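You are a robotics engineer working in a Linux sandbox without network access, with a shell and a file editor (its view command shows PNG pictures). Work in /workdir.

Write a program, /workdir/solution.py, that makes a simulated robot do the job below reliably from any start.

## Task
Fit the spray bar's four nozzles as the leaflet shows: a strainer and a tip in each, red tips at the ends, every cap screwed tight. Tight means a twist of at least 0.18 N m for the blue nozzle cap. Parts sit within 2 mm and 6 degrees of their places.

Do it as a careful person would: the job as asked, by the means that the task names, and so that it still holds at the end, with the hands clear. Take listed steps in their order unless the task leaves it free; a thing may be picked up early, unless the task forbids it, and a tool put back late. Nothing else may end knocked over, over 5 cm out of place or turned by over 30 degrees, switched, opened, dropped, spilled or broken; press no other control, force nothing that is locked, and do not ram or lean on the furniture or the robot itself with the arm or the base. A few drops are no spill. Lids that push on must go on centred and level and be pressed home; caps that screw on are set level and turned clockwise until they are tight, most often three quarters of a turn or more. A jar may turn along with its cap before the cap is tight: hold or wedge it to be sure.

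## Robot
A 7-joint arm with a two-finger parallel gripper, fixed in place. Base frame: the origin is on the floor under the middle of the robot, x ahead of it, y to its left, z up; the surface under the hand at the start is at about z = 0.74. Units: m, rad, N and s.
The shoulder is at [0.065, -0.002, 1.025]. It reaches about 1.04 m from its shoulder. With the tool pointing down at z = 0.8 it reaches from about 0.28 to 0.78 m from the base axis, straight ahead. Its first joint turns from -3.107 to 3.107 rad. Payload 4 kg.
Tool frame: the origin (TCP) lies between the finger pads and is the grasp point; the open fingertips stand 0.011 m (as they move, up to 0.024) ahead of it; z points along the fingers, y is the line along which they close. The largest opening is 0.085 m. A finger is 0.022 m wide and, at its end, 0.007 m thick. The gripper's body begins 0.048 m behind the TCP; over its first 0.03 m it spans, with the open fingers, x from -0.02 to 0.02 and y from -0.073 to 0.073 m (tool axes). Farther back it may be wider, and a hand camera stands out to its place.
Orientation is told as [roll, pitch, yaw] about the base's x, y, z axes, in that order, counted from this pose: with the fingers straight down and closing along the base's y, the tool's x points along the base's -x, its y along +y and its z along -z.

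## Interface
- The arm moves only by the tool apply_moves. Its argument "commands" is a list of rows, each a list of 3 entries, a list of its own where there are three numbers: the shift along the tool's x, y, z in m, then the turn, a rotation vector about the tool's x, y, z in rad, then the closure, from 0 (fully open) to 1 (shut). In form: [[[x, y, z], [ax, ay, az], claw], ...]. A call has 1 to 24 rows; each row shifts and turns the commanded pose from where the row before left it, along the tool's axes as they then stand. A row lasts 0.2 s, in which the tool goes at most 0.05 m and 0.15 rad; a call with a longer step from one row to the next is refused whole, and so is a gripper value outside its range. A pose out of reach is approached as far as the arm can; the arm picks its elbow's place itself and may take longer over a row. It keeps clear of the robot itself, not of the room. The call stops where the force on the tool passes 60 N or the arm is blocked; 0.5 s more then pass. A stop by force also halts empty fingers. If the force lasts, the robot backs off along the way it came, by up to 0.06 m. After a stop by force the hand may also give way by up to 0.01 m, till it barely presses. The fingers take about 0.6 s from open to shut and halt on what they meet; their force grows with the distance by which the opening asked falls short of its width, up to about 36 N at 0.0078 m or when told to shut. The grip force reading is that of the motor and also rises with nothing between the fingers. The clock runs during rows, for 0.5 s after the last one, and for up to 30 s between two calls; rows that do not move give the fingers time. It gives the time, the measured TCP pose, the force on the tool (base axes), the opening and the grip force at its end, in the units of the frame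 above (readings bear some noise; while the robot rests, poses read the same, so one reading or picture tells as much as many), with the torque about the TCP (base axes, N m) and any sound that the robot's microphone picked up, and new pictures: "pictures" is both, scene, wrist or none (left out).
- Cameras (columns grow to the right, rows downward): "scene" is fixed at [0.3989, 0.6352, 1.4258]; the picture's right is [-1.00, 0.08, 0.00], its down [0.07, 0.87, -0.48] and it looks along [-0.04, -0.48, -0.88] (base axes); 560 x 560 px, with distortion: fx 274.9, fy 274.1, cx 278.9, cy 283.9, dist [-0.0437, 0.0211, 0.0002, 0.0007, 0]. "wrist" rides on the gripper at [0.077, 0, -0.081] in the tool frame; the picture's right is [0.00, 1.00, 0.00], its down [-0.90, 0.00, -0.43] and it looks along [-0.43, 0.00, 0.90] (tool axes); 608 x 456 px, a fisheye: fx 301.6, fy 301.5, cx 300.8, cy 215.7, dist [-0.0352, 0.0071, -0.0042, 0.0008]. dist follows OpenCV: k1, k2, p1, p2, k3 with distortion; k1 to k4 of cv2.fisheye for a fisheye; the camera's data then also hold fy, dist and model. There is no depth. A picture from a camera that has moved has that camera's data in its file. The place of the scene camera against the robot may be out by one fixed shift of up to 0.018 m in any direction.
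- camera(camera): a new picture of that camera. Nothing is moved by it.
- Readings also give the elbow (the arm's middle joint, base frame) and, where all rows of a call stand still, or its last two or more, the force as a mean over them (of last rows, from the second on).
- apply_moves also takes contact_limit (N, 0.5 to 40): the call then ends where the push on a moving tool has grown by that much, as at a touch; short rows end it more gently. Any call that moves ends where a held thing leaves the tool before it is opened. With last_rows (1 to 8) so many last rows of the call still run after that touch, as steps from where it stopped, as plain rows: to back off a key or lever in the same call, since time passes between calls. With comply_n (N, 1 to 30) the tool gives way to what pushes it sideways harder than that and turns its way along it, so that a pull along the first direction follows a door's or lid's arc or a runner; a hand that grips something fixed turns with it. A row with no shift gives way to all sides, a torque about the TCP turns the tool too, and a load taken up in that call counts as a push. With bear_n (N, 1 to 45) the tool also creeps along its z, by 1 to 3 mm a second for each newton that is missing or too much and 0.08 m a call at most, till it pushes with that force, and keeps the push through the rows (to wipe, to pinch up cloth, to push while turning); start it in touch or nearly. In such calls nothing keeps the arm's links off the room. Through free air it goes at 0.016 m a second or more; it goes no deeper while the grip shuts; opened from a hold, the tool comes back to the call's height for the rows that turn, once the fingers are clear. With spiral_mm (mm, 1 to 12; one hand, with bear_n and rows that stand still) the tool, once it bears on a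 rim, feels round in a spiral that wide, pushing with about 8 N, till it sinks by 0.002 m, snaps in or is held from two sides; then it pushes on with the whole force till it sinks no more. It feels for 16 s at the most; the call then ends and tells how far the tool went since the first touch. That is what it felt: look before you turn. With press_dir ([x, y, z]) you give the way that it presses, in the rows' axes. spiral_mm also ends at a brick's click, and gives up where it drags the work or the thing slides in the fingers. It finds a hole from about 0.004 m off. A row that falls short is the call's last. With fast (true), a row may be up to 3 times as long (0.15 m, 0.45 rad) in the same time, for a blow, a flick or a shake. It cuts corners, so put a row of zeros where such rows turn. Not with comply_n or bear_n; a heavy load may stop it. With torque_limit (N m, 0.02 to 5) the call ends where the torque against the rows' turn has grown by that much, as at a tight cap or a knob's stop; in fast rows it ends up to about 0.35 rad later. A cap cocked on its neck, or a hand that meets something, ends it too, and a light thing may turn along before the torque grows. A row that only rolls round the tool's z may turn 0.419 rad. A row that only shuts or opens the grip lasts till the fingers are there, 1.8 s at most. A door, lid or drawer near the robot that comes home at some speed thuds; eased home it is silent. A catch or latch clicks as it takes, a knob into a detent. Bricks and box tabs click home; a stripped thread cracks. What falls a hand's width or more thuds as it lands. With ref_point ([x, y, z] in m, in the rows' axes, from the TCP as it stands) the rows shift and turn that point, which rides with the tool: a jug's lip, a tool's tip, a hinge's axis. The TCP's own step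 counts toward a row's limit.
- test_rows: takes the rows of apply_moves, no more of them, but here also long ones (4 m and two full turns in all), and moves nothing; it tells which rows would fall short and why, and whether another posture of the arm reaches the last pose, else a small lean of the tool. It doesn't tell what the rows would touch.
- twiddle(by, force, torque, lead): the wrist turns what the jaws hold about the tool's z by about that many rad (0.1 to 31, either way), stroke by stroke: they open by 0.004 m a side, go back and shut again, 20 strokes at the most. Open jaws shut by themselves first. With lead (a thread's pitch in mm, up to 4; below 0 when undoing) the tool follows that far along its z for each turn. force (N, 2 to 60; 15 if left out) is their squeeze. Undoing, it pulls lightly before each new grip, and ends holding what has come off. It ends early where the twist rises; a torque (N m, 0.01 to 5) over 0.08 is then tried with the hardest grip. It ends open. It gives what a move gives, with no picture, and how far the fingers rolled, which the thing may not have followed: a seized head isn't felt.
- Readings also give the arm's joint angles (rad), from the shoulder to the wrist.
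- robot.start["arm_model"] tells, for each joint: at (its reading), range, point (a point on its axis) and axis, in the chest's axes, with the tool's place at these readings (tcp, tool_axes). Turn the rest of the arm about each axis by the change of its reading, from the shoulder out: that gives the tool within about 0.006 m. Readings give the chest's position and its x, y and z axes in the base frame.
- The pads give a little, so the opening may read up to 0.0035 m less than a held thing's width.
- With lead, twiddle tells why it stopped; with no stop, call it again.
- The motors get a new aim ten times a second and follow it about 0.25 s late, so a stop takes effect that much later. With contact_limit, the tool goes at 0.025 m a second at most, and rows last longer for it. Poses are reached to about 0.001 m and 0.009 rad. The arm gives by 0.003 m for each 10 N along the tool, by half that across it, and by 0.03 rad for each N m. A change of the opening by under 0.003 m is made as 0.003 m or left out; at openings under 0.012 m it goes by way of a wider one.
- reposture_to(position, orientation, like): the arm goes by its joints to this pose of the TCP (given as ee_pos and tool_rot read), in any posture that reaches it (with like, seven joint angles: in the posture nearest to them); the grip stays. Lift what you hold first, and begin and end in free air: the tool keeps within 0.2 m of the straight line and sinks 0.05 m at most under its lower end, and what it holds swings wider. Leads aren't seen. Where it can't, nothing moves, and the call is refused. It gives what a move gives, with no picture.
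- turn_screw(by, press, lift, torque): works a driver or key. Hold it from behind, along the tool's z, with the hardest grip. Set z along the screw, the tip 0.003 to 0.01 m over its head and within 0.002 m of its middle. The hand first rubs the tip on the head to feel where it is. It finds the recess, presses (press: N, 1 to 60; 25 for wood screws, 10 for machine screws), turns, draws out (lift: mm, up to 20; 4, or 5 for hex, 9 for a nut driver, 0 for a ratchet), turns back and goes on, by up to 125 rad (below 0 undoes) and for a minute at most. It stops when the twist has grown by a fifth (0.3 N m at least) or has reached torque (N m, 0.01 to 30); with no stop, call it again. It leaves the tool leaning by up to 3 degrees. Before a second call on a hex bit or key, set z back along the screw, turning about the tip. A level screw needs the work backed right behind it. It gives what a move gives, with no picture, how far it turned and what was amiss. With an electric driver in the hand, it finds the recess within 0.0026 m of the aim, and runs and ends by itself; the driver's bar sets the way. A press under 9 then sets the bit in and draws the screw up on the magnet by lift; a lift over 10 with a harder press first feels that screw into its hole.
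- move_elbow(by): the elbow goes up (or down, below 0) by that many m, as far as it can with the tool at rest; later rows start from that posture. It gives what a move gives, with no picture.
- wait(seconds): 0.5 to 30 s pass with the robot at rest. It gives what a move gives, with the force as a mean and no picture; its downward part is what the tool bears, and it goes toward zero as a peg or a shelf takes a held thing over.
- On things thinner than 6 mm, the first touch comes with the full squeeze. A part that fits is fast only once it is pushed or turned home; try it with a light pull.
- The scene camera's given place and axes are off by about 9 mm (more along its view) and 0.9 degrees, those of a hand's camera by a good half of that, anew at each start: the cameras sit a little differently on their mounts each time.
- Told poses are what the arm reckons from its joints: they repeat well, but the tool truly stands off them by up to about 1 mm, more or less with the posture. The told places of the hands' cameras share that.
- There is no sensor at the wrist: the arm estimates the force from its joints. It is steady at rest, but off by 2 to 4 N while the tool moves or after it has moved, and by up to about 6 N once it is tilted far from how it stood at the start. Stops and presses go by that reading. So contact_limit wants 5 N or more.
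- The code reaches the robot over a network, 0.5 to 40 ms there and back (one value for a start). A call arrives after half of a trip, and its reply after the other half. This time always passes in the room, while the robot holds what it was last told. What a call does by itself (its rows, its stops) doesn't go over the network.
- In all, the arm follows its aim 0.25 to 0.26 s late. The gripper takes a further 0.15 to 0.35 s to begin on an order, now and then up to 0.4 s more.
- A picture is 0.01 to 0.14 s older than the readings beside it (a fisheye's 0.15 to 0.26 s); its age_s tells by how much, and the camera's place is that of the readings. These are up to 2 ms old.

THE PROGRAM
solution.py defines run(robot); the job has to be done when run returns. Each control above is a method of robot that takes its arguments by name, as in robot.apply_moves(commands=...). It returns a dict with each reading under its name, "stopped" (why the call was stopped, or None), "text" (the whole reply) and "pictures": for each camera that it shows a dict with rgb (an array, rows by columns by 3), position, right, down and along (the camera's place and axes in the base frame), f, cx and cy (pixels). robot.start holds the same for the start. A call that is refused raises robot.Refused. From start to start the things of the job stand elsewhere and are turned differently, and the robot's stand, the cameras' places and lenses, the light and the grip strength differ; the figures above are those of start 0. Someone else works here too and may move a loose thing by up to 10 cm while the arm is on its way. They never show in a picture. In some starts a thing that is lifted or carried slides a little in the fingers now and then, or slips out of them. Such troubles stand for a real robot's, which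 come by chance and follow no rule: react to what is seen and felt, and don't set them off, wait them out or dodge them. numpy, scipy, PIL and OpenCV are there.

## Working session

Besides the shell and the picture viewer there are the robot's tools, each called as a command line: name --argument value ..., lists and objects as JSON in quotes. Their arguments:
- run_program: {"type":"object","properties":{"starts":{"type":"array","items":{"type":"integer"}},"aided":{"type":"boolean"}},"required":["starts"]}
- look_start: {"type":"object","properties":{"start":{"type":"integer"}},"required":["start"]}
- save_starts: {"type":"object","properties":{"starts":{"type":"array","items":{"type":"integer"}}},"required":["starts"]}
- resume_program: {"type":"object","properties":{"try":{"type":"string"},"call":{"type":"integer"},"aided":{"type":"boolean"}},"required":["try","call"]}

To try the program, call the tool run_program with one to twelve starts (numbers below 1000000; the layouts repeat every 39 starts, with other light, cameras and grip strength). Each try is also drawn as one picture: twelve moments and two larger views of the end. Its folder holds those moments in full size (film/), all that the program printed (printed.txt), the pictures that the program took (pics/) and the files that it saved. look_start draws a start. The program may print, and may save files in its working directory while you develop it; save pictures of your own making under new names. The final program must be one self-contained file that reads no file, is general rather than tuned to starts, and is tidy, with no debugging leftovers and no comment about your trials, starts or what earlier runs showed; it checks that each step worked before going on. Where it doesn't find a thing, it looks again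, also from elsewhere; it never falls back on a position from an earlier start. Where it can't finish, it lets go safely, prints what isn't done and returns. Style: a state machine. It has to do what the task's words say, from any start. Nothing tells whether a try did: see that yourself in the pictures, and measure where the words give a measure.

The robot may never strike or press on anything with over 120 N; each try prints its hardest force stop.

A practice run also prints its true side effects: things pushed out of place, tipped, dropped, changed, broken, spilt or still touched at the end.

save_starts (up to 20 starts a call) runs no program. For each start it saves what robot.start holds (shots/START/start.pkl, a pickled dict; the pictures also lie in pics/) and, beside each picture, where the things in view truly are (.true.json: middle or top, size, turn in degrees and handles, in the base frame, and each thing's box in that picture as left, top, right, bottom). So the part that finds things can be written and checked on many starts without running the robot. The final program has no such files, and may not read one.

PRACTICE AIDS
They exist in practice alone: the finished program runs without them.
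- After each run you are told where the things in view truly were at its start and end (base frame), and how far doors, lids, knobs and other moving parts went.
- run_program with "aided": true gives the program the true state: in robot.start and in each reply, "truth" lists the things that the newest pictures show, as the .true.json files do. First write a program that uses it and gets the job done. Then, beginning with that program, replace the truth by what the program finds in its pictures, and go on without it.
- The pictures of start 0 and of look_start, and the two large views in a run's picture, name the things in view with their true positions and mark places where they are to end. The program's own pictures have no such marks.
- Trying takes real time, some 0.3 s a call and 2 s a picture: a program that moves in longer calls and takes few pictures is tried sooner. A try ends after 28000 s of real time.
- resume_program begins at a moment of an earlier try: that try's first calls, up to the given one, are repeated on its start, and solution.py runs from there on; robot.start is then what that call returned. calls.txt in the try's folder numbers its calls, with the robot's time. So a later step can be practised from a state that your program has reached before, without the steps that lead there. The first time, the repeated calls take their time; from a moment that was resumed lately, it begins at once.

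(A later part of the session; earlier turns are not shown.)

```bash
cd /workdir && sed -n 1,560p solution.py
```

```text
"""Fits the spray bar's four nozzles in the leaflet's order: strainers, then tips (red at the ends), then caps.

Everything is found with the hand camera, by fitting the outlines of the parts to its pictures. The
bar's mouths, seen from several sides, also tell how the camera sits on the hand.

The job is a state machine (class Job):

    find_bar -> measure_bar -> survey -> search
    search -> inspect -> pick -> gauge -> insert -> check [-> tighten] -> next_step -> search
    pick, insert -> set_down -> inspect     a part that lies awkwardly, or has slid, is taken anew
    insert -> take_stock -> search          a nozzle is not as it was left
    any state -> recover                    after a setback; too many in one step end the job
"""
from collections import Counter
from dataclasses import dataclass, replace
from functools import cached_property
from itertools import permutations, product

import cv2
import numpy as np
from scipy.optimize import least_squares
from scipy.spatial.transform import Rotation

MM = 0.001
DEG = np.pi / 180
X, Y, Z = np.eye(3)
FINGERS_DOWN = np.diag([-1.0, 1.0, -1.0])

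BENCH_Z = 0.74
BOARD_Z = BENCH_Z + 6 * MM
HOLDER_Z = BOARD_Z + 12 * MM    # the top of the strainers' holder
LOOSE_Z = BOARD_Z + 12 * MM     # about the middle of a loose part
MOUTH_Z = BOARD_Z + 80 * MM
TRAVEL_Z = MOUTH_Z + 95 * MM


# ---------------------------------------------------------------- geometry

def norm(v):
    return np.linalg.norm(v, axis=-1)


def unit(v):
    return v / np.maximum(norm(v), 1e-12)[..., None]


def flat(v):
    return v * [1, 1, 0]


def at_height(point, z):
    return np.array([point[0], point[1], z])


def wrap(angle):
    return (angle + np.pi) % (2 * np.pi) - np.pi


def bearing(v):
    return np.arctan2(v[1], v[0])


def heading(azimuth, tilt=np.pi / 2):
    """Unit vector that leans from the vertical towards an azimuth."""
    return np.array([np.cos(azimuth) * np.sin(tilt), np.sin(azimuth) * np.sin(tilt), np.cos(tilt)])


def angle_between(a, b):
    return np.arctan2(norm(np.cross(a, b)), a @ b)


def turn(rotvec):
    return Rotation.from_rotvec(rotvec).as_matrix()


def rotvec(rot):
    return Rotation.from_matrix(rot).as_rotvec()


def swing(a, b):
    """The shortest rotation that takes direction a to direction b."""
    return turn(unit(np.cross(a, b)) * angle_between(a, b))


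def tool_rot(side, lean=0.0):
    """Tool axes with the camera towards azimuth `side`; a lean above 0 lifts the camera."""
    return turn(Z * (side + np.pi)) @ turn(Y * lean) @ FINGERS_DOWN


def side_of(rot):
    """The azimuth of the camera on the hand, were the tool swung upright."""
    return bearing(swing(rot[:, 2], -Z) @ rot[:, 0])


@dataclass
class Pose:
    pos: np.ndarray
    rot: np.ndarray

    def out(self, points):
        """From this frame into its parent."""
        return points @ self.rot.T + self.pos

    def into(self, points):
        """From the parent into this frame."""
        return (points - self.pos) @ self.rot

    def shifted(self, shift):
        return Pose(self.pos + shift, self.rot)

    def towards(self, goal, pace):
        """Even steps from here to a goal, none longer than `pace` or than a row may turn."""
        shift, spin = goal.pos - self.pos, rotvec(self.rot.T @ goal.rot)
        count = int(np.ceil(max(norm(shift) / pace, norm(spin) / 0.14) - 1e-3))
        return [Pose(self.pos + shift * step / count, self.rot @ turn(spin * step / count)) for step in range(1, count + 1)]

    def is_near(self, other, distance, angle):
        return norm(self.pos - other.pos) < distance and norm(rotvec(self.rot.T @ other.rot)) < angle

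    @property
    def twist(self):
        """About what the last joint reads when the tool has this pose."""
        return wrap(side_of(self.rot) - bearing(self.pos))


def box_distance(points, low, high):
    """Signed distance from points to an upright box."""
    over = np.maximum(low - points, points - high)
    return norm(np.maximum(over, 0)) + np.minimum(over.max(axis=-1), 0)


# ---------------------------------------------------------------- the kit and the hand

class Shape:
    """A solid of revolution, given in mm as (height above its foot, radius) corners.
    The wall that begins at the height `mesh` has no colour of its own."""

    def __init__(self, corners, top_hole=0.0, foot_hole=0.0, mesh=-1.0):
        self.corners = np.array(corners, float) * MM
        self.length = self.corners[-1, 0]
        self.radius = self.corners[:, 1].max()
        self.walls = [(a, b) for a, b in zip(self.corners, self.corners[1:]) if b[0] > a[0]]
        self.coloured = [(a, b) for a, b in self.walls if a[0] != mesh * MM]
        line = np.vstack([[self.corners[0, 0], 0], self.corners, [self.length, 0]])
        steps = unit(np.diff(line, axis=0))
        rings = [(*corner, *unit(before - after), False)
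                 for corner, before, after in zip(self.corners, steps, steps[1:])
                 if before[0] * after[1] < before[1] * after[0]]
        rings += [(s, r * MM, 0, -1, True) for s, r in ((self.length, top_hole), (0, foot_hole)) if r]
        self.ring_points, self.ring_tangents, self.ring_outward, self.ring_holes = (
            np.concatenate(column) for column in zip(*(self._ring(*ring) for ring in rings)))

    @staticmethod
    def _ring(s, r, out_s, out_r, hole):
        angles = np.linspace(0, 2 * np.pi, int(12 + 2.5 * r / MM), endpoint=False)
        radial = np.c_[np.cos(angles), np.sin(angles), 0 * angles]
        return (r * radial + s * Z, np.cross(Z, radial), out_r * radial + out_s * Z,
                np.full(len(angles), hole))

    def contains(self, points, walls, skin=0.15 * MM):
        s, r = points[..., 2], np.hypot(points[..., 0], points[..., 1])
        inside = np.zeros(s.shape, bool)
        for (s0, r0), (s1, r1) in walls:
            inside |= (s > s0) & (s < s1) & (r < r0 + (r1 - r0) * (s - s0) / (s1 - s0) - skin)
        return inside & (s > skin) & (s < self.length - skin)

    def drop(self, tilt):
        """How far the lowest point lies under the middle of the foot at this tilt."""
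        return (self.corners[:, 1] * np.sin(tilt) - self.corners[:, 0] * np.cos(tilt)).max()

    def edges(self, foot, axis, eye):
        """Edges seen from `eye`: points, tangents, outward directions, and which are
        on the outline and which on the rim of a hole."""
        height = (eye - foot) @ axis
        across = eye - foot - height * axis
        away = max(norm(across), 1e-6)
        frame = np.c_[across / away, np.cross(axis, across / away), axis]
        points, tangents, outward = [self.ring_points], [self.ring_tangents], [self.ring_outward]
        for (s0, r0), (s1, r1) in self.coloured:
            if r0 == r1 < away:
                along = np.arange(s0 + MM, s1 - 0.5 * MM, 1.8 * MM)[:, None]
                for sign in (-1, 1):
                    radial = np.array([r0 / away, sign * np.sqrt(1 - (r0 / away) ** 2), 0])
                    points.append(r0 * radial + along * Z)
                    tangents.append(np.tile(Z, (len(along), 1)))
                    outward.append(np.tile(radial, (len(along), 1)))
        points, tangents, outward = (np.vstack(a) for a in (points, tangents, outward))
        holes = np.r_[self.ring_holes, np.zeros(len(points) - len(self.ring_holes), bool)]
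        sight = unit([away, 0, height] - points)
        reach = np.r_[0.6, 1.2, 2:34:1.5][:, None, None] * MM
        seen = ~self.contains(points + reach * sight, self.walls).any(axis=0)
        outline = ~self.contains(points - reach * sight, self.coloured).any(axis=0) & ~holes
        return (foot + points[seen] @ frame.T, tangents[seen] @ frame.T, outward[seen] @ frame.T,
                outline[seen], holes[seen])


@dataclass(frozen=True, eq=False)
class Kind:
    name: str
    shape: Shape
    tint: tuple = ()        # RGB weights that are high on the part and low around it
    vivid: float = 0.0      # the least that they give on the part
    waist: float = 0.0      # height on the part of its widest section
    pinch: float = 0.0      # height at which it is gripped for fitting
    width: float = 0.0      # its width there
    holds: tuple = ()       # heights and widths at which it can be gripped to be turned over
    seat: float = 0.0       # height of its foot over the nozzle's mouth once it is put in
    entry: float = 0.0      # the same where it can first touch on its way in
    inside: float = 0.0     # the same where it is past all that it can catch on
    hover: float = 0.0      # how far back from the mouth the camera still sees the nozzle past it
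    follow: float = 0.0     # how much it is aimed at the part under it rather than at the nozzle's axis
    rests: tuple = (0,)     # tilts at which it lies still on a flat top
    releases: tuple = ()    # tilts at which it can be let go there
    plumb: float = 0.0      # a tilt seen as less than this means that it stands
    ready: float = 0.0      # up to this tilt it is gripped for fitting straight away
    face: Shape = None      # what is lit of it when it stands, if not all


TIP = dict(shape=Shape([(0, 3.4), (6, 3.4), (6, 9.75), (8.4, 9.75), (8.4, 5.9), (20.5, 5.9), (23, 4.1)], top_hole=1.3),
           vivid=0.13, waist=7.2 * MM, pinch=17 * MM, width=11.8 * MM,
           holds=((17 * MM, 11.8 * MM), (7.2 * MM, 19.5 * MM)),
           seat=-2.3 * MM, entry=3.7 * MM, inside=0.7 * MM, hover=38 * MM, follow=0.6,
           rests=np.array([0, 42, 107, 180]) * DEG, releases=np.array([45, 50, 110, 130]) * DEG,
           plumb=12 * DEG, ready=52 * DEG)
RED_TIP = Kind("red tip", tint=(1, -0.5, -0.5), **TIP)
YELLOW_TIP = Kind("yellow tip", tint=(0.5, 0.5, -1), **TIP)
STRAINER = Kind("strainer", Shape([(0, 5), (1.3, 6.4), (4, 6.4), (4, 5.9), (23.3, 5.9), (23.3, 6.4), (27.3, 6.4),
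                                   (27.3, 9.75), (31, 9.75)], top_hole=4.25, mesh=4),
                tint=(0.6, 0.2, 0.2), waist=29 * MM, pinch=29.5 * MM, width=19.3 * MM,
                holds=((29 * MM, 19.5 * MM), (6 * MM, 12.8 * MM)),
                seat=-27.3 * MM, inside=-18 * MM, hover=30 * MM,
                rests=np.array([0, 83, 180]) * DEG, releases=np.array([0, 90, 120]) * DEG,
                plumb=22 * DEG, ready=22 * DEG, face=Shape([(30.6, 9.6), (31, 9.6)], top_hole=4.25))
CAP = Kind("cap", Shape([(0, 15.9), (18.8, 15.9)], top_hole=6.6, foot_hole=11.5),
           tint=(-0.5, -0.5, 1), vivid=0.08, waist=9.5 * MM, pinch=10.5 * MM, width=31.7 * MM,
           holds=((10.5 * MM, 31.7 * MM),),
           seat=-3.8 * MM, entry=4 * MM, inside=-2 * MM, hover=58 * MM, follow=0.1,
           rests=np.array([0, 90, 180]) * DEG, releases=np.array([0, 25, 90, 105]) * DEG,
           plumb=7 * DEG, ready=7 * DEG)
NECK = Kind("nozzle", Shape([(0, 10.4), (1, 10.4)], top_hole=7.05), seat=-1 * MM)
THREAD_PITCH = 2 * MM
COLOURED_KINDS = (RED_TIP, YELLOW_TIP, CAP)
LOOSE_KINDS = (STRAINER, *COLOURED_KINDS)

FULL_OPENING = 85 * MM


def fingertip_reach(opening):
    """How far the fingertips stand ahead of the TCP."""
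    link = 57 * MM
    return 24.3 * MM - link + np.sqrt(link ** 2 - (opening / 2 - 5 * MM) ** 2)


def hand_boxes(opening):
    """The hand as boxes (low corner, high corner) in the tool frame, finger pads first."""
    y, z = opening / 2 / MM, fingertip_reach(opening) / MM
    fingers = [[(-11, y, z - 38), (11, y + 7.5, z)],
               [(-13.5, y + 2, z - 45), (13.5, y + 16, z - 22)],
               [(-19.5, y + 4, -78), (19.5, y + 33, z - 38)]]
    boxes = []
    for (x0, y0, z0), (x1, y1, z1) in fingers:
        boxes += [[(x0, y0, z0), (x1, y1, z1)], [(x0, -y1, z0), (x1, -y0, z1)]]
    boxes += [[(-20, -y - 30, -80), (20, y + 30, -48)],
              [(-38, -45, -150), (38, 45, -78)],
              [(55, -25, -125), (108, 25, -68)],
              [(30, -47, -180), (85, 47, -125)],
              [(-68, -25, -140), (-35, 25, -85)],
              [(-46, -46, -350), (46, 46, -150)]]
    return np.array(boxes) * MM


@dataclass(eq=False)
class Part:
    kind: Kind
    foot: np.ndarray
    axis: np.ndarray
    score: float = 0.0

    @classmethod
    def seated(cls, kind, mouth):
        return cls(kind, mouth + kind.seat * Z, Z)

    @property
    def tilt(self):
        return angle_between(self.axis, Z)

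    @property
    def stands(self):
        return self.tilt < self.kind.plumb

    @property
    def middle(self):
        return self.at(self.kind.shape.length / 2)

    @property
    def top(self):
        return self.at(self.kind.shape.length)

    @property
    def lowest(self):
        return self.foot[2] - self.kind.shape.drop(self.tilt)

    @property
    def rims(self):
        return self.foot + self.kind.shape.ring_points @ turn(self.tilt * heading(bearing(self.axis) + np.pi / 2)).T

    def at(self, height):
        return self.foot + height * self.axis

    def tilted(self, tilt):
        """The same part turned about its waist to this tilt."""
        axis = heading(bearing(self.axis), tilt)
        return Part(self.kind, self.at(self.kind.waist) - self.kind.waist * axis, axis, self.score)

    def shifted(self, shift):
        return Part(self.kind, self.foot + shift, self.axis, self.score)

    def out_of(self, frame):
        return Part(self.kind, frame.out(self.foot), frame.rot @ self.axis, self.score)

    def into(self, frame):
        return Part(self.kind, frame.into(self.foot), self.axis @ frame.rot, self.score)


# ---------------------------------------------------------------- seeing

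NOMINAL_MOUNT = Pose(np.array([0.077, 0.0, -0.081]), turn(-25.5 * DEG * Y) @ turn(90 * DEG * Z))
LINE_OF_SIGHT = heading(np.pi, 15 * DEG)


def viewpoint(target, distance, side, lean=15 * DEG):
    """The tool pose that puts a point into the clear part of the picture."""
    rot = tool_rot(side, lean)
    return Pose(target - rot @ (NOMINAL_MOUNT.pos + distance * LINE_OF_SIGHT), rot)


class View:
    """A picture of the hand camera, and where the hand was when it was taken."""

    def __init__(self, picture, tool, opening, mount):
        self.rgb = cv2.GaussianBlur(np.asarray(picture["rgb"], np.float32), (0, 0), 0.6)
        self.focal = np.array([picture["f"], picture["fy"]])
        self.centre = np.array([picture["cx"], picture["cy"]])
        self.bend = np.r_[np.asarray(picture["dist"])[3::-1], 1.0]
        self.tool, self.opening = tool, opening
        self.remount(mount)
        rows, columns = self.rgb.shape[:2]
        coarse = np.stack(np.meshgrid(np.arange(1.5, columns, 4), np.arange(1.5, rows, 4)), axis=-1)
        free = self.shows(self.eye + self.rays(coarse), margin=2.5 * MM)
        self.free = np.kron(free, np.ones((4, 4))).astype(np.uint8)

    def remount(self, mount):
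        self.camera = Pose(self.tool.out(mount.pos), self.tool.rot @ mount.rot)
        self.eye = self.camera.pos

    def project(self, points):
        p = self.camera.into(points)
        angle = np.arctan2(norm(p[..., :2]), p[..., 2])
        radius = angle * np.polyval(self.bend, angle ** 2)
        return self.centre + self.focal * radius[..., None] * unit(p[..., :2])

    def rays(self, pixels):
        p = (pixels - self.centre) / self.focal
        angle = radius = norm(p)
        for _ in range(6):
            angle = radius / np.polyval(self.bend, angle ** 2)
        local = np.concatenate([np.sin(angle)[..., None] * unit(p), np.cos(angle)[..., None]], -1)
        return local @ self.camera.rot.T

    def on_level(self, pixels, z):
        """Where the lines of sight through these pixels meet the height z."""
        rays = self.rays(pixels)
        return self.eye + rays * ((z - self.eye[2]) / np.minimum(rays[..., 2:], -0.02))

    def sample(self, pixels):
        grid = np.asarray(pixels, np.float32)
        return cv2.remap(self.rgb, grid[..., 0], grid[..., 1], cv2.INTER_CUBIC,
                         borderMode=cv2.BORDER_REPLICATE)

    def sample_free(self, pixels):
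        grid = np.asarray(pixels, np.float32)
        return cv2.remap(self.free, grid[..., 0], grid[..., 1], cv2.INTER_NEAREST) > 0

    def shows(self, points, margin=0.5 * MM):
        """Which points are in the picture and not behind the hand."""
        pixels = self.project(points)
        size = np.array(self.rgb.shape[1::-1])
        framed = ((pixels > 4) & (pixels < size - 5)).all(axis=-1) & (norm(pixels - self.centre) < 295)
        eye = self.tool.into(self.eye)
        sight = self.tool.into(points) - eye
        sight[np.abs(sight) < 1e-9] = 1e-9
        for low, high in hand_boxes(self.opening)[:7]:
            near, far = (low - margin - eye) / sight, (high + margin - eye) / sight
            enter, leave = np.minimum(near, far).max(axis=-1), np.maximum(near, far).min(axis=-1)
            framed &= ~((enter < leave) & (enter > 0) & (enter < 1))
        return framed


class Outline:
    """The edges that a part should show in a picture."""

    def __init__(self, part, view):
        shape = part.kind.face if part.kind.face and part.stands else part.kind.shape
        points, tangents, outward, outline, holes = shape.edges(part.foot, part.axis, view.eye)
        use = view.shows(points) & (outline | holes)
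        self.view, self.tint = view, part.kind.tint
        self.points, self.holes = points[use], holes[use]
        self.pixels = view.project(self.points)
        across = unit(view.project(self.points + 0.1 * MM * tangents[use]) - self.pixels)[:, ::-1] * [1, -1]
        away = view.project(self.points + 0.1 * MM * outward[use]) - self.pixels
        self.normals = across * np.sign((away * across).sum(axis=1))[:, None]
        self.visible = len(self.points) >= 12

    def strength(self, fall):
        """How much a fall of the colour, going outward over each edge, looks like that edge."""
        rim = fall @ np.array(self.tint) if self.tint else norm(fall) / np.sqrt(3)
        return np.where(self.holes[:, None], fall.mean(axis=2), rim)

    def response(self, shifts):
        """How well the edges are met, roughly, after each of these shifts in the picture."""
        at, step = self.pixels[:, None] + shifts, 1.8 * self.normals[:, None]
        return np.clip(self.strength(self.view.sample(at - step) - self.view.sample(at + step)) / 40, -0.3, 1).mean(axis=0)

    def match(self, reach):
        """For each edge point, the distance in pixels to the clearest edge within reach, and how clear it is."""
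        offsets = np.arange(-np.ceil(reach) - 1.5, np.ceil(reach) + 1.6, 0.5)
        colours = self.view.sample(self.pixels[:, None] + offsets[:, None] * self.normals[:, None])
        strength, offsets = self.strength(colours[:, :-2] - colours[:, 2:]), offsets[1:-1]
        peaks = (strength[:, 1:-1] >= strength[:, :-2]) & (strength[:, 1:-1] >= strength[:, 2:])
        merit = peaks * np.maximum(strength[:, 1:-1], 0) * np.exp(-0.5 * (offsets[1:-1] / reach) ** 2)
        rows, best = np.arange(len(merit)), merit.argmax(axis=1) + 1
        before, peak, after = (strength[rows, best + k] for k in (-1, 0, 1))
        miss = offsets[best] + 0.25 * np.clip((before - after) / np.minimum(before - 2 * peak + after, -1e-6), -1, 1)
        contrast = peak / (colours.mean(axis=(1, 2)) + 30)
        return miss, np.clip((contrast - 0.02) / 0.06, 0, 1) * (merit.max(axis=1) > 0)


def fit(start, views, reaches=(6, 4, 2.5, 1.5, 1.2), spread=(8, 8, 8), sway=20 * DEG, frame=np.eye(3)):
    """Moves a part until its edges lie on those in the pictures. `spread` (mm, along the
    axes of `frame`) and `sway` say how far it may be from `start`. The score tells which
    share of its edges was found."""
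    part = Part(start.kind, start.foot, start.axis)
    pivot = start.kind.waist
    stiffness = np.zeros((6, 6))
    stiffness[:3, :3] = frame / (np.array(spread) * MM) ** 2 @ frame.T
    stiffness[3:, 3:] = frame / (np.ones(3) * sway) ** 2 @ frame.T
    for reach in reaches:
        moved = np.r_[part.at(pivot) - start.at(pivot), np.cross(start.axis, part.axis)]
        normal, pull, hits = stiffness.copy(), -stiffness @ moved, []
        for view in views:
            outline = Outline(part, view)
            if not outline.visible:
                continue
            miss, clarity = outline.match(reach)
            slope = np.stack([((view.project(outline.points + 0.1 * MM * e) - outline.pixels) * outline.normals).sum(1)
                              for e in (X, Y, Z)], 1) / (0.1 * MM)
            rows = np.c_[slope, np.cross(outline.points - part.at(pivot), slope)]
            weight = clarity / (1 + (2.5 * miss / reach) ** 2) / max(reach / 2, 1) ** 2
            normal += rows.T * weight @ rows
            pull += rows.T * weight @ miss
            hits.append(clarity * np.exp(-0.5 * (miss / 0.9) ** 2))
        if not hits:
            return Part(start.kind, start.foot, start.axis)
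        step = np.linalg.solve(normal, pull)
        axis = turn(step[3:]) @ part.axis
        part = Part(part.kind, part.at(pivot) + step[:3] - pivot * axis, axis, np.concatenate(hits).mean())
    return part



# ---------------------------------------------------------------- the bar

class Bar:
    """The bar's frame: x along it, y away from the robot, the origin between the nozzles' mouths."""
    PITCH = 90 * MM
    MOUTHS = np.outer(np.arange(4) - 1.5, X) * PITCH

    def __init__(self, centre, azimuth):
        self.azimuth = azimuth
        self.frame = Pose(np.array(centre), turn(azimuth * Z))
        self.mouths = self.frame.out(self.MOUTHS)
        self.outward = azimuth + np.pi / 2
        self.board_z = centre[2] - (MOUTH_Z - BOARD_Z)

    def height(self, points):
        """The height of the bar, with whatever its nozzles hold, over these points."""
        along, across, _ = np.moveaxis(np.abs(self.frame.into(points)), -1, 0) / MM
        from_nozzle = np.hypot(np.abs(along - 90) - 45, across)
        return np.select([from_nozzle < 16, (along < 193) & (across < 22), (along < 152) & (across < 42)],
                         [MOUTH_Z + 22 * MM, MOUTH_Z - 23 * MM, BOARD_Z + 5 * MM], 0)

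    def on_bench(self, point, depth=0.22):
        """Whether a point is over the stretch of bench that the kit is laid out on, up to `depth` behind the bar."""
        along, across, _ = self.frame.into(point)
        return abs(along) < 0.56 and -0.275 < across < depth

    def hides(self, point, eye):
        """Whether the line of sight to a point meets the bar."""
        heights = np.linspace(BOARD_Z + 15 * MM, MOUTH_Z + 22 * MM, 30)
        line = point + np.outer((heights - point[2]) / (eye[2] - point[2]), eye - point)
        return (self.height(line) >= heights).any()


class Plan:
    """A picture laid out flat on a level."""

    def __init__(self, view, centre, half, cell=MM):
        steps = np.arange(-half, half, cell)
        self.points = centre + steps[:, None, None] * Y + steps[None, :, None] * X
        pixels = view.project(self.points)
        self.rgb, self.valid = view.sample(pixels), view.sample_free(pixels)


def disc(radius, hole=-1.0):
    steps = np.arange(-int(radius), int(radius) + 1)
    distance = np.hypot(*np.meshgrid(steps, steps))
    return ((distance <= radius) & (distance > hole)).astype(np.uint8)


def is_green(rgb):
    r, g, b = np.moveaxis(rgb / (rgb.sum(axis=-1, keepdims=True) + 30), -1, 0)
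    return (g - (r + b) / 2 > 0.042) & (g - r > 0.035) & (g > b)


def board_middle(view):
    """The middle of the largest green patch that could lie on the bench within reach."""
    plan = Plan(view, at_height(view.eye, BOARD_Z), 0.6)
    green = is_green(plan.rgb) & plan.valid & (norm(flat(plan.points)) < 1.0)
    count, labels, stats, _ = cv2.connectedComponentsWithStats(green.astype(np.uint8))
    if count < 2 or stats[1:, cv2.CC_STAT_AREA].max() < 5000:
        return None
    return plan.points[labels == 1 + stats[1:, cv2.CC_STAT_AREA].argmax()].mean(axis=0)


def peaks_of(plan, merit, least):
    """The places where a map is highest, the best first."""
    merit = cv2.GaussianBlur(merit * plan.valid, (0, 0), 1.0)
    top = (merit >= cv2.dilate(merit, disc(8))) & (merit > least)
    return plan.points[top][np.argsort(-merit[top])]


def find_holes(view, centre, half, inner, outer):
    """Dark round holes (`inner` mm in radius or more) in a lighter ring (radius `outer`)."""
    plan = Plan(view, centre, half)
    grey = plan.rgb.mean(axis=2)
    ring, hole = cv2.erode(grey, disc(outer + 0.5, outer - 0.5)), cv2.dilate(grey, disc(inner))
    return peaks_of(plan, (ring - hole) / (np.abs(ring) + 20), 0.1)


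def find_bores(view, centre, half):
    return find_holes(view, at_height(centre, MOUTH_Z), half, 4, 8.5)


def bar_through(spots):
    """The bar whose four mouths lie on some of these spots, if there is one."""
    best, least = None, 5 * MM
    for first, last in permutations(spots, 2):
        span = last - first
        if abs(norm(span) / (3 * Bar.PITCH) - 1) < 0.1 and np.cross(span, first)[2] > 0:
            miss = max(norm(spots - first - span * k / 3).min() for k in (1, 2))
```

```bash
cd /workdir && sed -n 560,1060p solution.py
```

```text
            miss = max(norm(spots - first - span * k / 3).min() for k in (1, 2))
            if miss < least:
                best, least = Bar((first + last) / 2, bearing(span)), miss
    return best


def sight_mouths(view, bar, slack):
    """The pixels of the open mouths that a picture shows, by nozzle."""
    sights = {}
    for index, mouth in enumerate(bar.mouths):
        if norm(mouth - view.eye) > 1.6 * (view.eye[2] - mouth[2]):
            continue
        for spot in find_bores(view, mouth, slack)[:1]:
            neck = fit(Part.seated(NECK, spot), [view], (3, 2, 1.2, 1.2), (8, 8, 0.01), 1e-4)
            if neck.score > 0.35 and view.shows(neck.foot + NECK.shape.ring_points).all():
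                sights[index] = view.project(neck.top)
    return sights


def calibrate(views, sights, bar):
    """Finds how the camera sits on the hand, and the bar's place, from mouths seen in many pictures."""
    def unpack(x):
        return (Pose(NOMINAL_MOUNT.pos + x[:3] * MM, NOMINAL_MOUNT.rot @ turn(x[3:6] * DEG)),
                Bar(at_height(bar.frame.pos, MOUTH_Z) + x[6:9] * MM, bar.azimuth + x[9] * DEG))

    def misses(x):
        mount, moved = unpack(x)
        pixels = []
        for view, seen in zip(views, sights):
            view.remount(mount)
            pixels += [view.project(moved.mouths[index]) - pixel for index, pixel in seen.items()]
        return np.r_[np.ravel(pixels), x[:3] / 30, x[3:6] / 3, x[8] / 1.5]

    result = least_squares(misses, np.zeros(10), loss="soft_l1", f_scale=0.7)
    return *unpack(result.x), np.median(np.abs(misses(result.x)[:-7]))


# ---------------------------------------------------------------- loose parts

def tint_of(kind, rgb):
    return rgb @ np.array(kind.tint, np.float32) / (rgb.sum(axis=-1) + 30)


def shows_colour(kind, rgb, view):
    """Which colours from a picture are that of a tip or a cap, allowing for the picture's cast."""
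    least = max(np.percentile(tint_of(kind, view.rgb[::4, ::4]), 90) + 0.045, kind.vivid)
    return tint_of(kind, rgb) >= np.max([tint_of(other, rgb) for other in COLOURED_KINDS], axis=0).clip(min=least)


def has_its_colour(part, view):
    rgb = view.sample(view.project((part.rims + part.at(part.kind.waist)) / 2)[None])
    if part.kind is STRAINER:
        return all(shows_colour(kind, rgb, view).mean() < 0.3 for kind in COLOURED_KINDS)
    return shows_colour(part.kind, rgb, view).mean() > 0.3


def patches(plan, mask, least, widest):
    """The middles of the patches with this area (mm²) at least and this width (mm) at most."""
    count, labels, stats, _ = cv2.connectedComponentsWithStats((mask & plan.valid).astype(np.uint8))
    return [plan.points[labels == label].mean(axis=0) for label in range(1, count)
            if stats[label, cv2.CC_STAT_AREA] >= least and stats[label, 2:4].max() <= widest]


def white_spots(plan):
    """Where strainers may stand or lie: small patches that are whiter than the board and their surround."""
    grey, green = plan.rgb.min(axis=2), is_green(plan.rgb)
    around = cv2.morphologyEx(grey, cv2.MORPH_OPEN, disc(10))
    board = np.median(plan.rgb[green, 1]) if green.any() else 0
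    white = (grey > around + np.minimum(0.25 * around, 0.6 * (255 - around))) & (grey > min(1.15 * board, 235))
    return patches(plan, cv2.morphologyEx((white & ~green).astype(np.uint8), cv2.MORPH_CLOSE, disc(2)) > 0, 30, 45)


def slide_over(part, view, reach):
    """Moves a part on its level, by up to `reach`, to where the picture shows its edges best."""
    outline = Outline(part, view)
    if not outline.visible:
        return Part(part.kind, part.foot, part.axis)
    steps = np.arange(0, reach * view.focal[0] / norm(part.middle - view.eye), 1.7)
    steps = np.r_[-steps[:0:-1], steps]
    shifts = np.stack(np.meshgrid(steps, steps), axis=-1).reshape(-1, 2)
    response = outline.response(shifts)
    middle = view.on_level(view.project(part.middle) + shifts[response.argmax()], part.middle[2])
    return Part(part.kind, part.foot + middle - part.middle, part.axis, response.max())


def slide_along(part, eye, view):
    """Moves a part along the line of sight from `eye` to where another picture shows its edges best."""
    outline = Outline(part, view)
    if not outline.visible:
        return part
    moves = np.outer(np.arange(-14, 18, 0.7) * MM, unit(eye - part.middle))
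    response = outline.response(view.project(part.middle + moves) - view.project(part.middle))
    return Part(part.kind, part.foot + moves[response.argmax()], part.axis)


def floor_under(point, view):
    """The height of the board if its green shows round a point, else that of the bench."""
    ring = at_height(point, BOARD_Z) + 22 * MM * np.array([heading(side) for side in np.arange(0, 360, 10) * DEG])
    return BOARD_Z if is_green(view.sample(view.project(ring)[None])).mean() > 0.25 else BENCH_Z


def credit(part, floor):
    """A part's score, less some doubt if it is upside down or does not touch the floor."""
    return part.score - 0.06 * (part.tilt > 150 * DEG) - 0.03 * np.clip(abs(part.lowest - floor) / MM - 1.5, 0, 6)


def identify(kind, point, views, any_pose=False):
    """The pose of a part that best explains what these pictures show near a point of the first.
    Unless `any_pose`, the search starts only from the ways in which it can rest on a flat floor."""
    eye, half, floor = views[0].eye, kind.shape.length / 2, floor_under(point, views[0])
    tilts, levels = (np.arange(0, 181, 20) * DEG, (floor, HOLDER_Z)) if any_pose else (kind.rests, (floor,))
    guesses = []
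    for tilt, level in product(tilts, levels):
        for azimuth in np.arange(0, 360, 20 if np.sin(tilt) > 0.1 else 360) * DEG:
            axis = heading(azimuth, tilt)
            z = level + kind.shape.drop(tilt) + half * axis[2]
            middle = eye + (point - eye) * (z - eye[2]) / (point[2] - eye[2])
            guesses.append(slide_over(Part(kind, middle - half * axis, axis), views[0], 1.1 * half))
    guesses = sorted(guesses, key=lambda part: -part.score)[:30 if any_pose else 6]
    if len(views) > 1:
        guesses = [slide_along(part, eye, views[1]) for part in guesses]
    parts = [fit(part, views, (3, 2.5, 2, 1.5, 1.2), (4, 4, 4)) for part in guesses]
    return max(parts, key=lambda part: credit(part, floor))


def at_rest(part, views, bar):
    """The same part, refined by how it can rest and by the level that it rests on, unless it is propped up."""
    rest = min(part.kind.rests, key=lambda tilt: abs(tilt - part.tilt))
    if abs(rest - part.tilt) > part.kind.plumb:
        return part
    sway = 1e-4 if rest == 0 else 2 * DEG
    resting = fit(part.tilted(rest), views, (2, 1.2, 1.2), (4, 4, 4), sway).tilted(rest)
    level = min((bar.board_z, bar.board_z - (BOARD_Z - BENCH_Z)), key=lambda z: abs(z - resting.lowest))
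    if abs(level - resting.lowest) < 2 * MM:
        resting = fit(resting.shifted(0.6 * (level - resting.lowest) * Z), views, (2, 1.2), (4, 4, 0.05), sway).tilted(rest)
    return part if rest > 0 and abs(rest - part.tilt) > 8 * DEG and resting.score < part.score - 0.05 else resting


def measure(kind, points, views, bar):
    """The part that close pictures show at the first of these points or, failing that,
    in any pose at any of them; None if the evidence is too weak."""
    def convinces(part):
        least = 0.5 if credit(part, floor_under(part.middle, views[0])) > 0.45 else 0.6
        return part.score > least and has_its_colour(part, views[0])

    parts = [at_rest(identify(kind, points[0], views), views, bar)]
    if parts[0].score < 0.6:
        parts += [at_rest(identify(kind, point, views, any_pose=True), views, bar) for point in points]
    return max(filter(convinces, parts), key=lambda part: part.score, default=None)


def sight_held(guess, view, spread=(3, 1, 3), sway=10 * DEG):
    """A part between the fingers as a picture shows it; both it and the guess are in the tool frame."""
    return fit(guess.out_of(view.tool), [view], (5, 3, 2, 1.2, 1.2), spread, sway, view.tool.rot).into(view.tool)


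def spot_nozzles(view, centre):
    """Places that may be the mouths of nozzles, whether these are open or hold parts."""
    plan = Plan(view, at_height(centre, MOUTH_Z + 5 * MM), 0.3)
    coloured = np.any([shows_colour(kind, plan.rgb, view) for kind in COLOURED_KINDS], axis=0)
    holes = find_holes(view, at_height(centre, MOUTH_Z + 2 * MM), 0.3, 2, 8.5)
    return np.array([at_height(spot, centre[2]) for spot in [*holes[:30], *patches(plan, coloured, 100, 60)]])


def sight_top(stack, mouth, view):
    """Which of a stack of parts a picture shows on top of a nozzle; in doubt the higher one."""
    parts = [fit(slide_over(Part.seated(kind, mouth), view, 8 * MM), [view], (3, 2, 1.5, 1.2),
                 (3, 3, 4 if kind is CAP else 0.05), 1e-4) for kind in stack]
    return max(parts, key=lambda part: part.score + 0.1 * stack.index(part.kind))


def spots_of(kind, plan, view, bar):
    """The places on the bench at which a picture has the colour of a kind of part."""
    points = white_spots(plan) if kind is STRAINER else patches(plan, shows_colour(kind, plan.rgb, view), 100, 90)
    return [point for point in points if bar.on_bench(point) and not bar.hides(point, view.eye)]


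def spot_parts(view, bar, kinds):
    """The loose parts of these kinds that a picture shows, roughly placed. A mere patch of the
    right colour counts too, but not as far back as the leaflet, which has coloured drawings."""
    plan = Plan(view, at_height(view.eye, LOOSE_Z), 1.2 * (view.eye[2] - BOARD_Z))
    parts = []
    for kind in kinds:
        for point in spots_of(kind, plan, view, bar):
            part = identify(kind, point, [view])
            if part.score > 0.5 and has_its_colour(part, view):
                parts.append(part)
            elif kind is not STRAINER and bar.on_bench(point, depth=0.12):
                parts.append(Part(kind, at_height(point, BOARD_Z), Z, part.score))
    return parts


# ---------------------------------------------------------------- planning

class Reach:
    """Which tool poses the arm takes with its elbow up and some play left in each joint."""

    def __init__(self, start):
        model = start["arm_model"]
        chest = Pose(np.array(start["chest position"]), np.array(start["chest axes"]).T)
        self.shoulder, elbow, wrist = chest.out(np.array(model["point"]))[1:6:2]
        self.upper, self.fore = norm(elbow - self.shoulder), norm(wrist - elbow)
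        self.hand = norm(chest.out(np.array(model["tcp"])) - wrist)
        self.elbow_limit, self.wrist_limit = model["range"][3][1], model["range"][5][1]

    def allows(self, pose):
        span = pose.pos - self.hand * pose.rot[:, 2] - self.shoulder
        bend = np.arccos(np.clip((span @ span - self.upper ** 2 - self.fore ** 2) / (2 * self.upper * self.fore), -1, 1))
        dip = np.arctan2(self.upper * np.sin(bend), self.fore + self.upper * np.cos(bend))
        forearm = turn(bearing(span) * Z) @ turn((angle_between(span, Z) + dip) * Y)
        camera, _, fingers = pose.rot.T @ forearm
        forearm_roll = bearing(fingers)
        hand_roll = bearing(-swing(fingers, Z) @ camera) - forearm_roll
        return (0.5 < bend < self.elbow_limit - 0.06 and norm(flat(span)) > 0.15
                and abs(forearm_roll) < 1.5 and abs(hand_roll) < 3.0 and abs(pose.twist) < 2.4
                and 0.3 < angle_between(fingers, Z) < self.wrist_limit - 0.12)

    def allows_from_above(self, pose):
        return self.allows(pose) and self.allows(Pose(at_height(pose.pos, max(pose.pos[2], TRAVEL_Z)), pose.rot))


def tall_things(view, bar):
    """Points on the large things, such as the leaflet, that stand behind the bar."""
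    cell = 6 * MM
    plan = Plan(view, at_height(bar.frame.pos, BENCH_Z), 0.6, cell)
    behind = plan.valid & (bar.frame.into(plan.points)[..., 1] > 60 * MM) & ~is_green(plan.rgb)
    warmth = (plan.rgb[..., 0] - plan.rgb[..., 2]) / (plan.rgb.sum(axis=2) + 30)
    paper = behind & (warmth > np.percentile(warmth[behind], 15) + 0.025)
    paper = cv2.morphologyEx(cv2.morphologyEx(paper.astype(np.uint8), cv2.MORPH_CLOSE, disc(3)), cv2.MORPH_OPEN, disc(4))
    height = np.minimum(3.5 * cell * cv2.distanceTransform(paper | ~plan.valid, cv2.DIST_L2, 3), 0.27)
    return (plan.points + height[..., None] * Z)[paper > 0]


def clearance(obstacles, pose, opening):
    """How far the hand stays from these points."""
    local = pose.into(obstacles)
    local = local[(np.abs(local[:, :2]) < 0.13).all(axis=1) & (local[:, 2] < 50 * MM)]
    boxes = hand_boxes(opening)
    return box_distance(local[:, None], boxes[:, 0], boxes[:, 1]).min(initial=25 * MM)


def lowest_of_hand(pose, opening):
    boxes = hand_boxes(opening)
    return pose.pos[2] + np.minimum(boxes[:, 0] * pose.rot[2], boxes[:, 1] * pose.rot[2]).sum(axis=1).min()


def bar_points(bar):
    steps = np.arange(-0.2, 0.2, 4 * MM)
    points = bar.frame.out(steps[:, None, None] * X + steps[None, :, None] * Y).reshape(-1, 3)
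    points[:, 2] = bar.height(points)
    return points[points[:, 2] > 0]


class Surround:
    """What stands around a loose part, and where the board near it is bare."""
    CELL = 2 * MM

    def __init__(self, part, views, others, bar, fixed):
        plans = [Plan(view, at_height(part.middle, BOARD_Z), 0.4, self.CELL) for view in views]
        points = plans[0].points
        green = np.any([is_green(plan.rgb) & plan.valid for plan in plans], axis=0).astype(np.uint8)
        board = np.zeros_like(green)
        wide = cv2.findNonZero(cv2.morphologyEx(green, cv2.MORPH_OPEN, disc(8)))
        if wide is not None:
            cv2.fillConvexPoly(board, cv2.convexHull(wide), 1)
        fittings = cv2.erode(board, disc(3)) > cv2.dilate(green, disc(1))
        points[..., 2] = bar.board_z + np.select([fittings, board > 0], [8 * MM, 0], BENCH_Z - BOARD_Z)
        along = np.clip((points - part.foot) @ part.axis, 0, part.kind.shape.length)
        own = norm(flat(points - part.foot - along[..., None] * part.axis)) < part.kind.shape.radius + 3 * MM
        points[own, 2] = np.minimum(points[own, 2], bar.board_z)
        for other in others:
            shape = other.kind.shape
            if norm(flat(other.middle - part.middle)) > 12 * MM:
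                near = norm(flat(points - other.middle)) < max(shape.radius, 0.42 * shape.length) + 2 * MM
                points[near, 2] = bar.board_z + shape.length + 2 * MM
        self.points, self.fixed, self.bar, self.centre = points, fixed, bar, part.middle
        self.bare = self.CELL * cv2.distanceTransform((green | own) & board, cv2.DIST_L2, 3)

    def obstacles(self, centre, floor):
        """The points over a floor that matter near a place: all close by, fewer farther off."""
        fine, coarse = self.points.reshape(-1, 3), self.points[::3, ::3].reshape(-1, 3)
        points = np.vstack([fine[norm(flat(fine - centre)) < 35 * MM], coarse, self.fixed])
        return points[(points[:, 2] > floor + 2.5 * MM) & (norm(flat(points - centre)) < 0.3)]

    @cached_property
    def bare_spots(self):
        """Places on the board with room all round; first those that are roomy, near,
        within easy reach and well back from the bench's front edge."""
        spots = []
        points, bare = self.points[::5, ::5].reshape(-1, 3), self.bare[::5, ::5].ravel()
        points, bare = points[bare > 24 * MM], bare[bare > 24 * MM]
        cost = (0.5 * norm(points - self.centre) - 6 * np.minimum(bare, 45 * MM)
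                + 2 * np.maximum(np.abs(norm(flat(points)) - 0.5) - 0.1, 0)
                + 3 * np.maximum(-0.1 - self.bar.frame.into(points)[:, 1], 0))
        for point in points[np.argsort(cost)]:
            if len(spots) < 20 and all(norm(point - spot) > 35 * MM for spot in spots):
                spots.append(point)
        return spots


@dataclass
class Grasp:
    """A way to hold a part; with a landing, the pose in which it is to be set down again."""
    side: float
    lean: float
    height: float           # of the pinched place on the part
    width: float
    shift: float = 0.0      # of the pads along their width
    spare: float = 14 * MM  # by which the fingers are opened wider than the part
    landing: Pose = None
    askew: bool = False     # whether the part may turn between the fingers as they shut

    DEPTH = 4.5 * MM        # by which the fingertips pass the pinched place

    @property
    def opening(self):
        return self.width + self.spare

    def pose(self, part):
        rot = tool_rot(self.side, self.lean)
        return Pose(part.at(self.height) + rot @ [self.shift, 0, self.DEPTH - fingertip_reach(self.width)], rot)

    def room(self, part, obstacles):
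        """The hand's clearance; below zero if it would touch the floor or a wider section of the part."""
        pose, rims = self.pose(part), part.rims
        wider = rims[np.abs(pose.into(rims)[:, 1]) > self.width / 2 + 0.8 * MM]
        lowest = lowest_of_hand(pose, part.kind.width if self.askew else self.width)
        if lowest < part.lowest + 0.8 * MM or clearance(wider, pose, self.width) < 1.2 * MM:
            return -1.0
        return min(clearance(obstacles, pose, self.opening),
                   clearance(obstacles, pose, self.width + self.spare / 3) + 2 * MM)


SIDES = np.arange(0, 360, 15) * DEG
SHIFTS = np.array([-6.5, -3.5, 0, 3.5, 6.5]) * MM
SPARES = (14 * MM, 8 * MM)


def plan_grasp(part, surround, reach, shunned):
    """The roomiest grasp from which a part can be fitted, with the hand as nearly along it as may be."""
    kind, obstacles = part.kind, surround.obstacles(part.middle, part.lowest)
    if part.tilt > kind.ready:
        return None
    if part.stands:
        ways = [(side, 0.0) for side in SIDES]
    else:
        ways = [(bearing(part.axis), -part.tilt), (bearing(-part.axis), part.tilt)]
    best, merit = None, -np.inf
    for lean, spare, (side, along) in product(np.array([0, 12, -12, 22, -22, 32, 42]) * DEG, SPARES, ways):
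        grasp = Grasp(side, along + lean, kind.pinch, kind.width, 8 * MM * np.sin(lean), spare)
        pose = grasp.pose(part)
        cost = 0.2 * MM * abs(lean) / DEG + 0.4 * MM * abs(pose.twist) + 4 * MM * (spare < 10 * MM) + shunned(grasp)
        if 9 * MM - cost > merit and reach.allows_from_above(pose):
            room = grasp.room(part, obstacles)
            if room > 0 and min(room, 9 * MM) - cost > merit:
                best, merit = grasp, min(room, 9 * MM) - cost
    return best


def plan_landing(part, grasp, lean, surround, reach, suits):
    """A pose with this lean in which the hand can set a part down on the bare board, within easy
    reach and not pointing back at the robot; `suits` has the last word on the part as it would lie."""
    held, floor = part.into(grasp.pose(part)), surround.bar.board_z
    for spot in surround.bare_spots:
        outward = unit(flat(spot))
        if not all(reach.allows_from_above(Pose(spot + step * outward, tool_rot(bearing(spot))))
                   for step in (-40 * MM, 40 * MM)):
            continue
        for twist in np.array([90, -90, 70, -70, 110, -110, 45, -45, 0, 130, -130]) * DEG:
            rot = tool_rot(bearing(spot) + twist, lean)
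            carried = held.out_of(Pose(np.zeros(3), rot))
            pose = Pose(at_height(spot - carried.middle, floor - carried.lowest), rot)
            if (carried.axis @ outward > -0.25 and reach.allows_from_above(pose)
                    and clearance(surround.obstacles(spot, floor), pose, grasp.opening) > 7 * MM
                    and suits(held.out_of(pose))):
                return pose
    return None


def first_that_works(options, part, surround, reach, suits=lambda landed: True):
    """Of (cost, grasp, lean for landing), the cheapest with ample room, else the cheapest with any."""
    obstacles = surround.obstacles(part.middle, part.lowest)
    fallback, misses = None, Counter()
    for _, grasp, lean in sorted(options, key=lambda option: option[0]):
        pose, landing = grasp.pose(part), Pose(np.zeros(3), tool_rot(0, lean))
        if (misses[round(lean / (5 * DEG))] > 2 or not reach.allows_from_above(pose)
                or lowest_of_hand(landing, grasp.width) < part.into(pose).out_of(landing).lowest + 0.3 * MM):
            continue
        room = grasp.room(part, obstacles)
        if room > (3 * MM if fallback else 0.3 * MM):
            landing = plan_landing(part, grasp, lean, surround, reach, suits)
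            if landing is None:
                misses[round(lean / (5 * DEG))] += 1
            elif room > 3 * MM:
                return replace(grasp, landing=landing)
            else:
                fallback = replace(grasp, landing=landing)
    return fallback


def plan_righting(part, surround, reach, shunned):
    """A grasp and a landing that leave a part nearer to standing."""
    kind, options = part.kind, []
    aims = [tilt for tilt in kind.releases if tilt < part.tilt - kind.plumb]
    azimuths = [bearing(part.axis)] if np.sin(part.tilt) > np.sin(kind.plumb) else SIDES[:12:3]
    for aim, azimuth, way, (height, width), lean, shift, spare in product(
            aims, azimuths, (1, -1), kind.holds, np.arange(-35, 51, 5) * DEG, SHIFTS, SPARES):
        grasp = Grasp(azimuth + (way < 0) * np.pi, lean, height, width, shift, spare)
        new_lean = lean + way * (part.tilt - aim)
        if -42 * DEG < new_lean < 68 * DEG:
            cost = 4 * aim + abs(lean) + new_lean ** 2 + 20 * abs(shift) + 0.5 * (spare < 10 * MM) + 200 * shunned(grasp)
            options.append((cost, grasp, new_lean))
    return first_that_works(options, part, surround, reach)


def plan_moving(part, surround, reach, shunned):
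    """Any grasp at all by which a part that is hemmed in can be carried to where it can be taken
    properly, or, if no such landing is soon found, just into the open."""
    def suits(landed):
        weighed.append(landed)
        return len(weighed) > 25 or any(plan(landed, surround, reach, lambda grasp: 0)
                                        for plan in (plan_grasp, plan_righting))

    kind, options, weighed = part.kind, [], []
    for side, share in product(SIDES, (0.3, 0.5, 0.7, 0.9)):
        height = share * kind.shape.length
        width = 2 * np.abs((part.rims - part.at(height)) @ tool_rot(side)[:, 1]).max()
        for lean, shift, spare in product(np.array([0, 15, -15, 30, -30, 45]) * DEG, SHIFTS[::2], (10 * MM, 5 * MM)):
            grasp = Grasp(side, lean, height, width, shift, spare, askew=True)
            cost = (abs(lean) + 20 * abs(shift) + 0.5 * (spare < 10 * MM) + 200 * shunned(grasp)
                    + 40 * width + 60 * abs(height - kind.waist))
            options.append((cost, grasp, lean))
    return first_that_works(options, part, surround, reach, suits)


# ---------------------------------------------------------------- moving

class Arm:
    """Turns poses into the robot's rows and keeps track of the pose last commanded."""

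    def __init__(self, robot):
        self.robot = robot
        self.reading = robot.start
        self.aim = self.pose
        self.claw = 0.0
        self.mount = NOMINAL_MOUNT

    @property
    def pose(self):
        rot = Rotation.from_euler("xyz", self.reading["tool_rot"]).as_matrix() @ FINGERS_DOWN
        return Pose(np.array(self.reading["ee_pos"], float), rot)

    @property
    def opening(self):
        return self.reading["width"]

    def note(self, reading):
        """Takes over the readings of a call that chose its own way."""
        self.reading = reading
        self.aim = self.pose

    def rows(self, start, goal, pace):
        poses = [start] + start.towards(goal, pace)
        return [[a.into(b.pos).tolist(), rotvec(a.rot.T @ b.rot).tolist(), self.claw] for a, b in zip(poses, poses[1:])]

    def still(self, count):
        return [[[0, 0, 0], [0, 0, 0], self.claw]] * count

    def move(self, *goals, pace=35 * MM, **options):
        """Goes straight from pose to pose; False if it was stopped on the way."""
        rows = [row for start, goal in zip((self.aim,) + goals, goals) for row in self.rows(start, goal, pace)]
        rows += self.still(1)
        for first in range(0, len(rows), 24):
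            self.reading = self.robot.apply_moves(commands=rows[first:first + 24], pictures="none", **options)
            if self.reading["stopped"]:
                self.aim = self.pose
                return False
        goal, pose = goals[-1], self.pose
        self.aim = Pose(goal.pos if norm(goal.pos - pose.pos) < 1.3 * MM else pose.pos,
                        goal.rot if norm(rotvec(goal.rot.T @ pose.rot)) < 0.6 * DEG else pose.rot)
        return True

    def settle(self, goal, tolerance=1.0 * MM):
        """Corrects the pose by the readings until it is at the goal."""
        for _ in range(5):
            if self.pose.is_near(goal, tolerance, 0.6 * DEG):
                break
            self.aim = Pose(self.pose.pos, self.aim.rot)
            self.move(goal)
        return self.pose.is_near(goal, 2 * MM, 2 * DEG)

    def unwind(self, goal):
        """Goes to a pose in the plain posture: elbow up, nothing rolled but the hand."""
        self.note(self.robot.reposture_to(
            position=goal.pos.tolist(),
            orientation=Rotation.from_matrix(goal.rot @ FINGERS_DOWN).as_euler("xyz").tolist(),
            like=[float(bearing(goal.pos)), 0.5, 0.0, 1.3, 0.0, 1.3, float(goal.twist)]))

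    @property
    def is_plain(self):
        """Whether the posture is near the plain one."""
```

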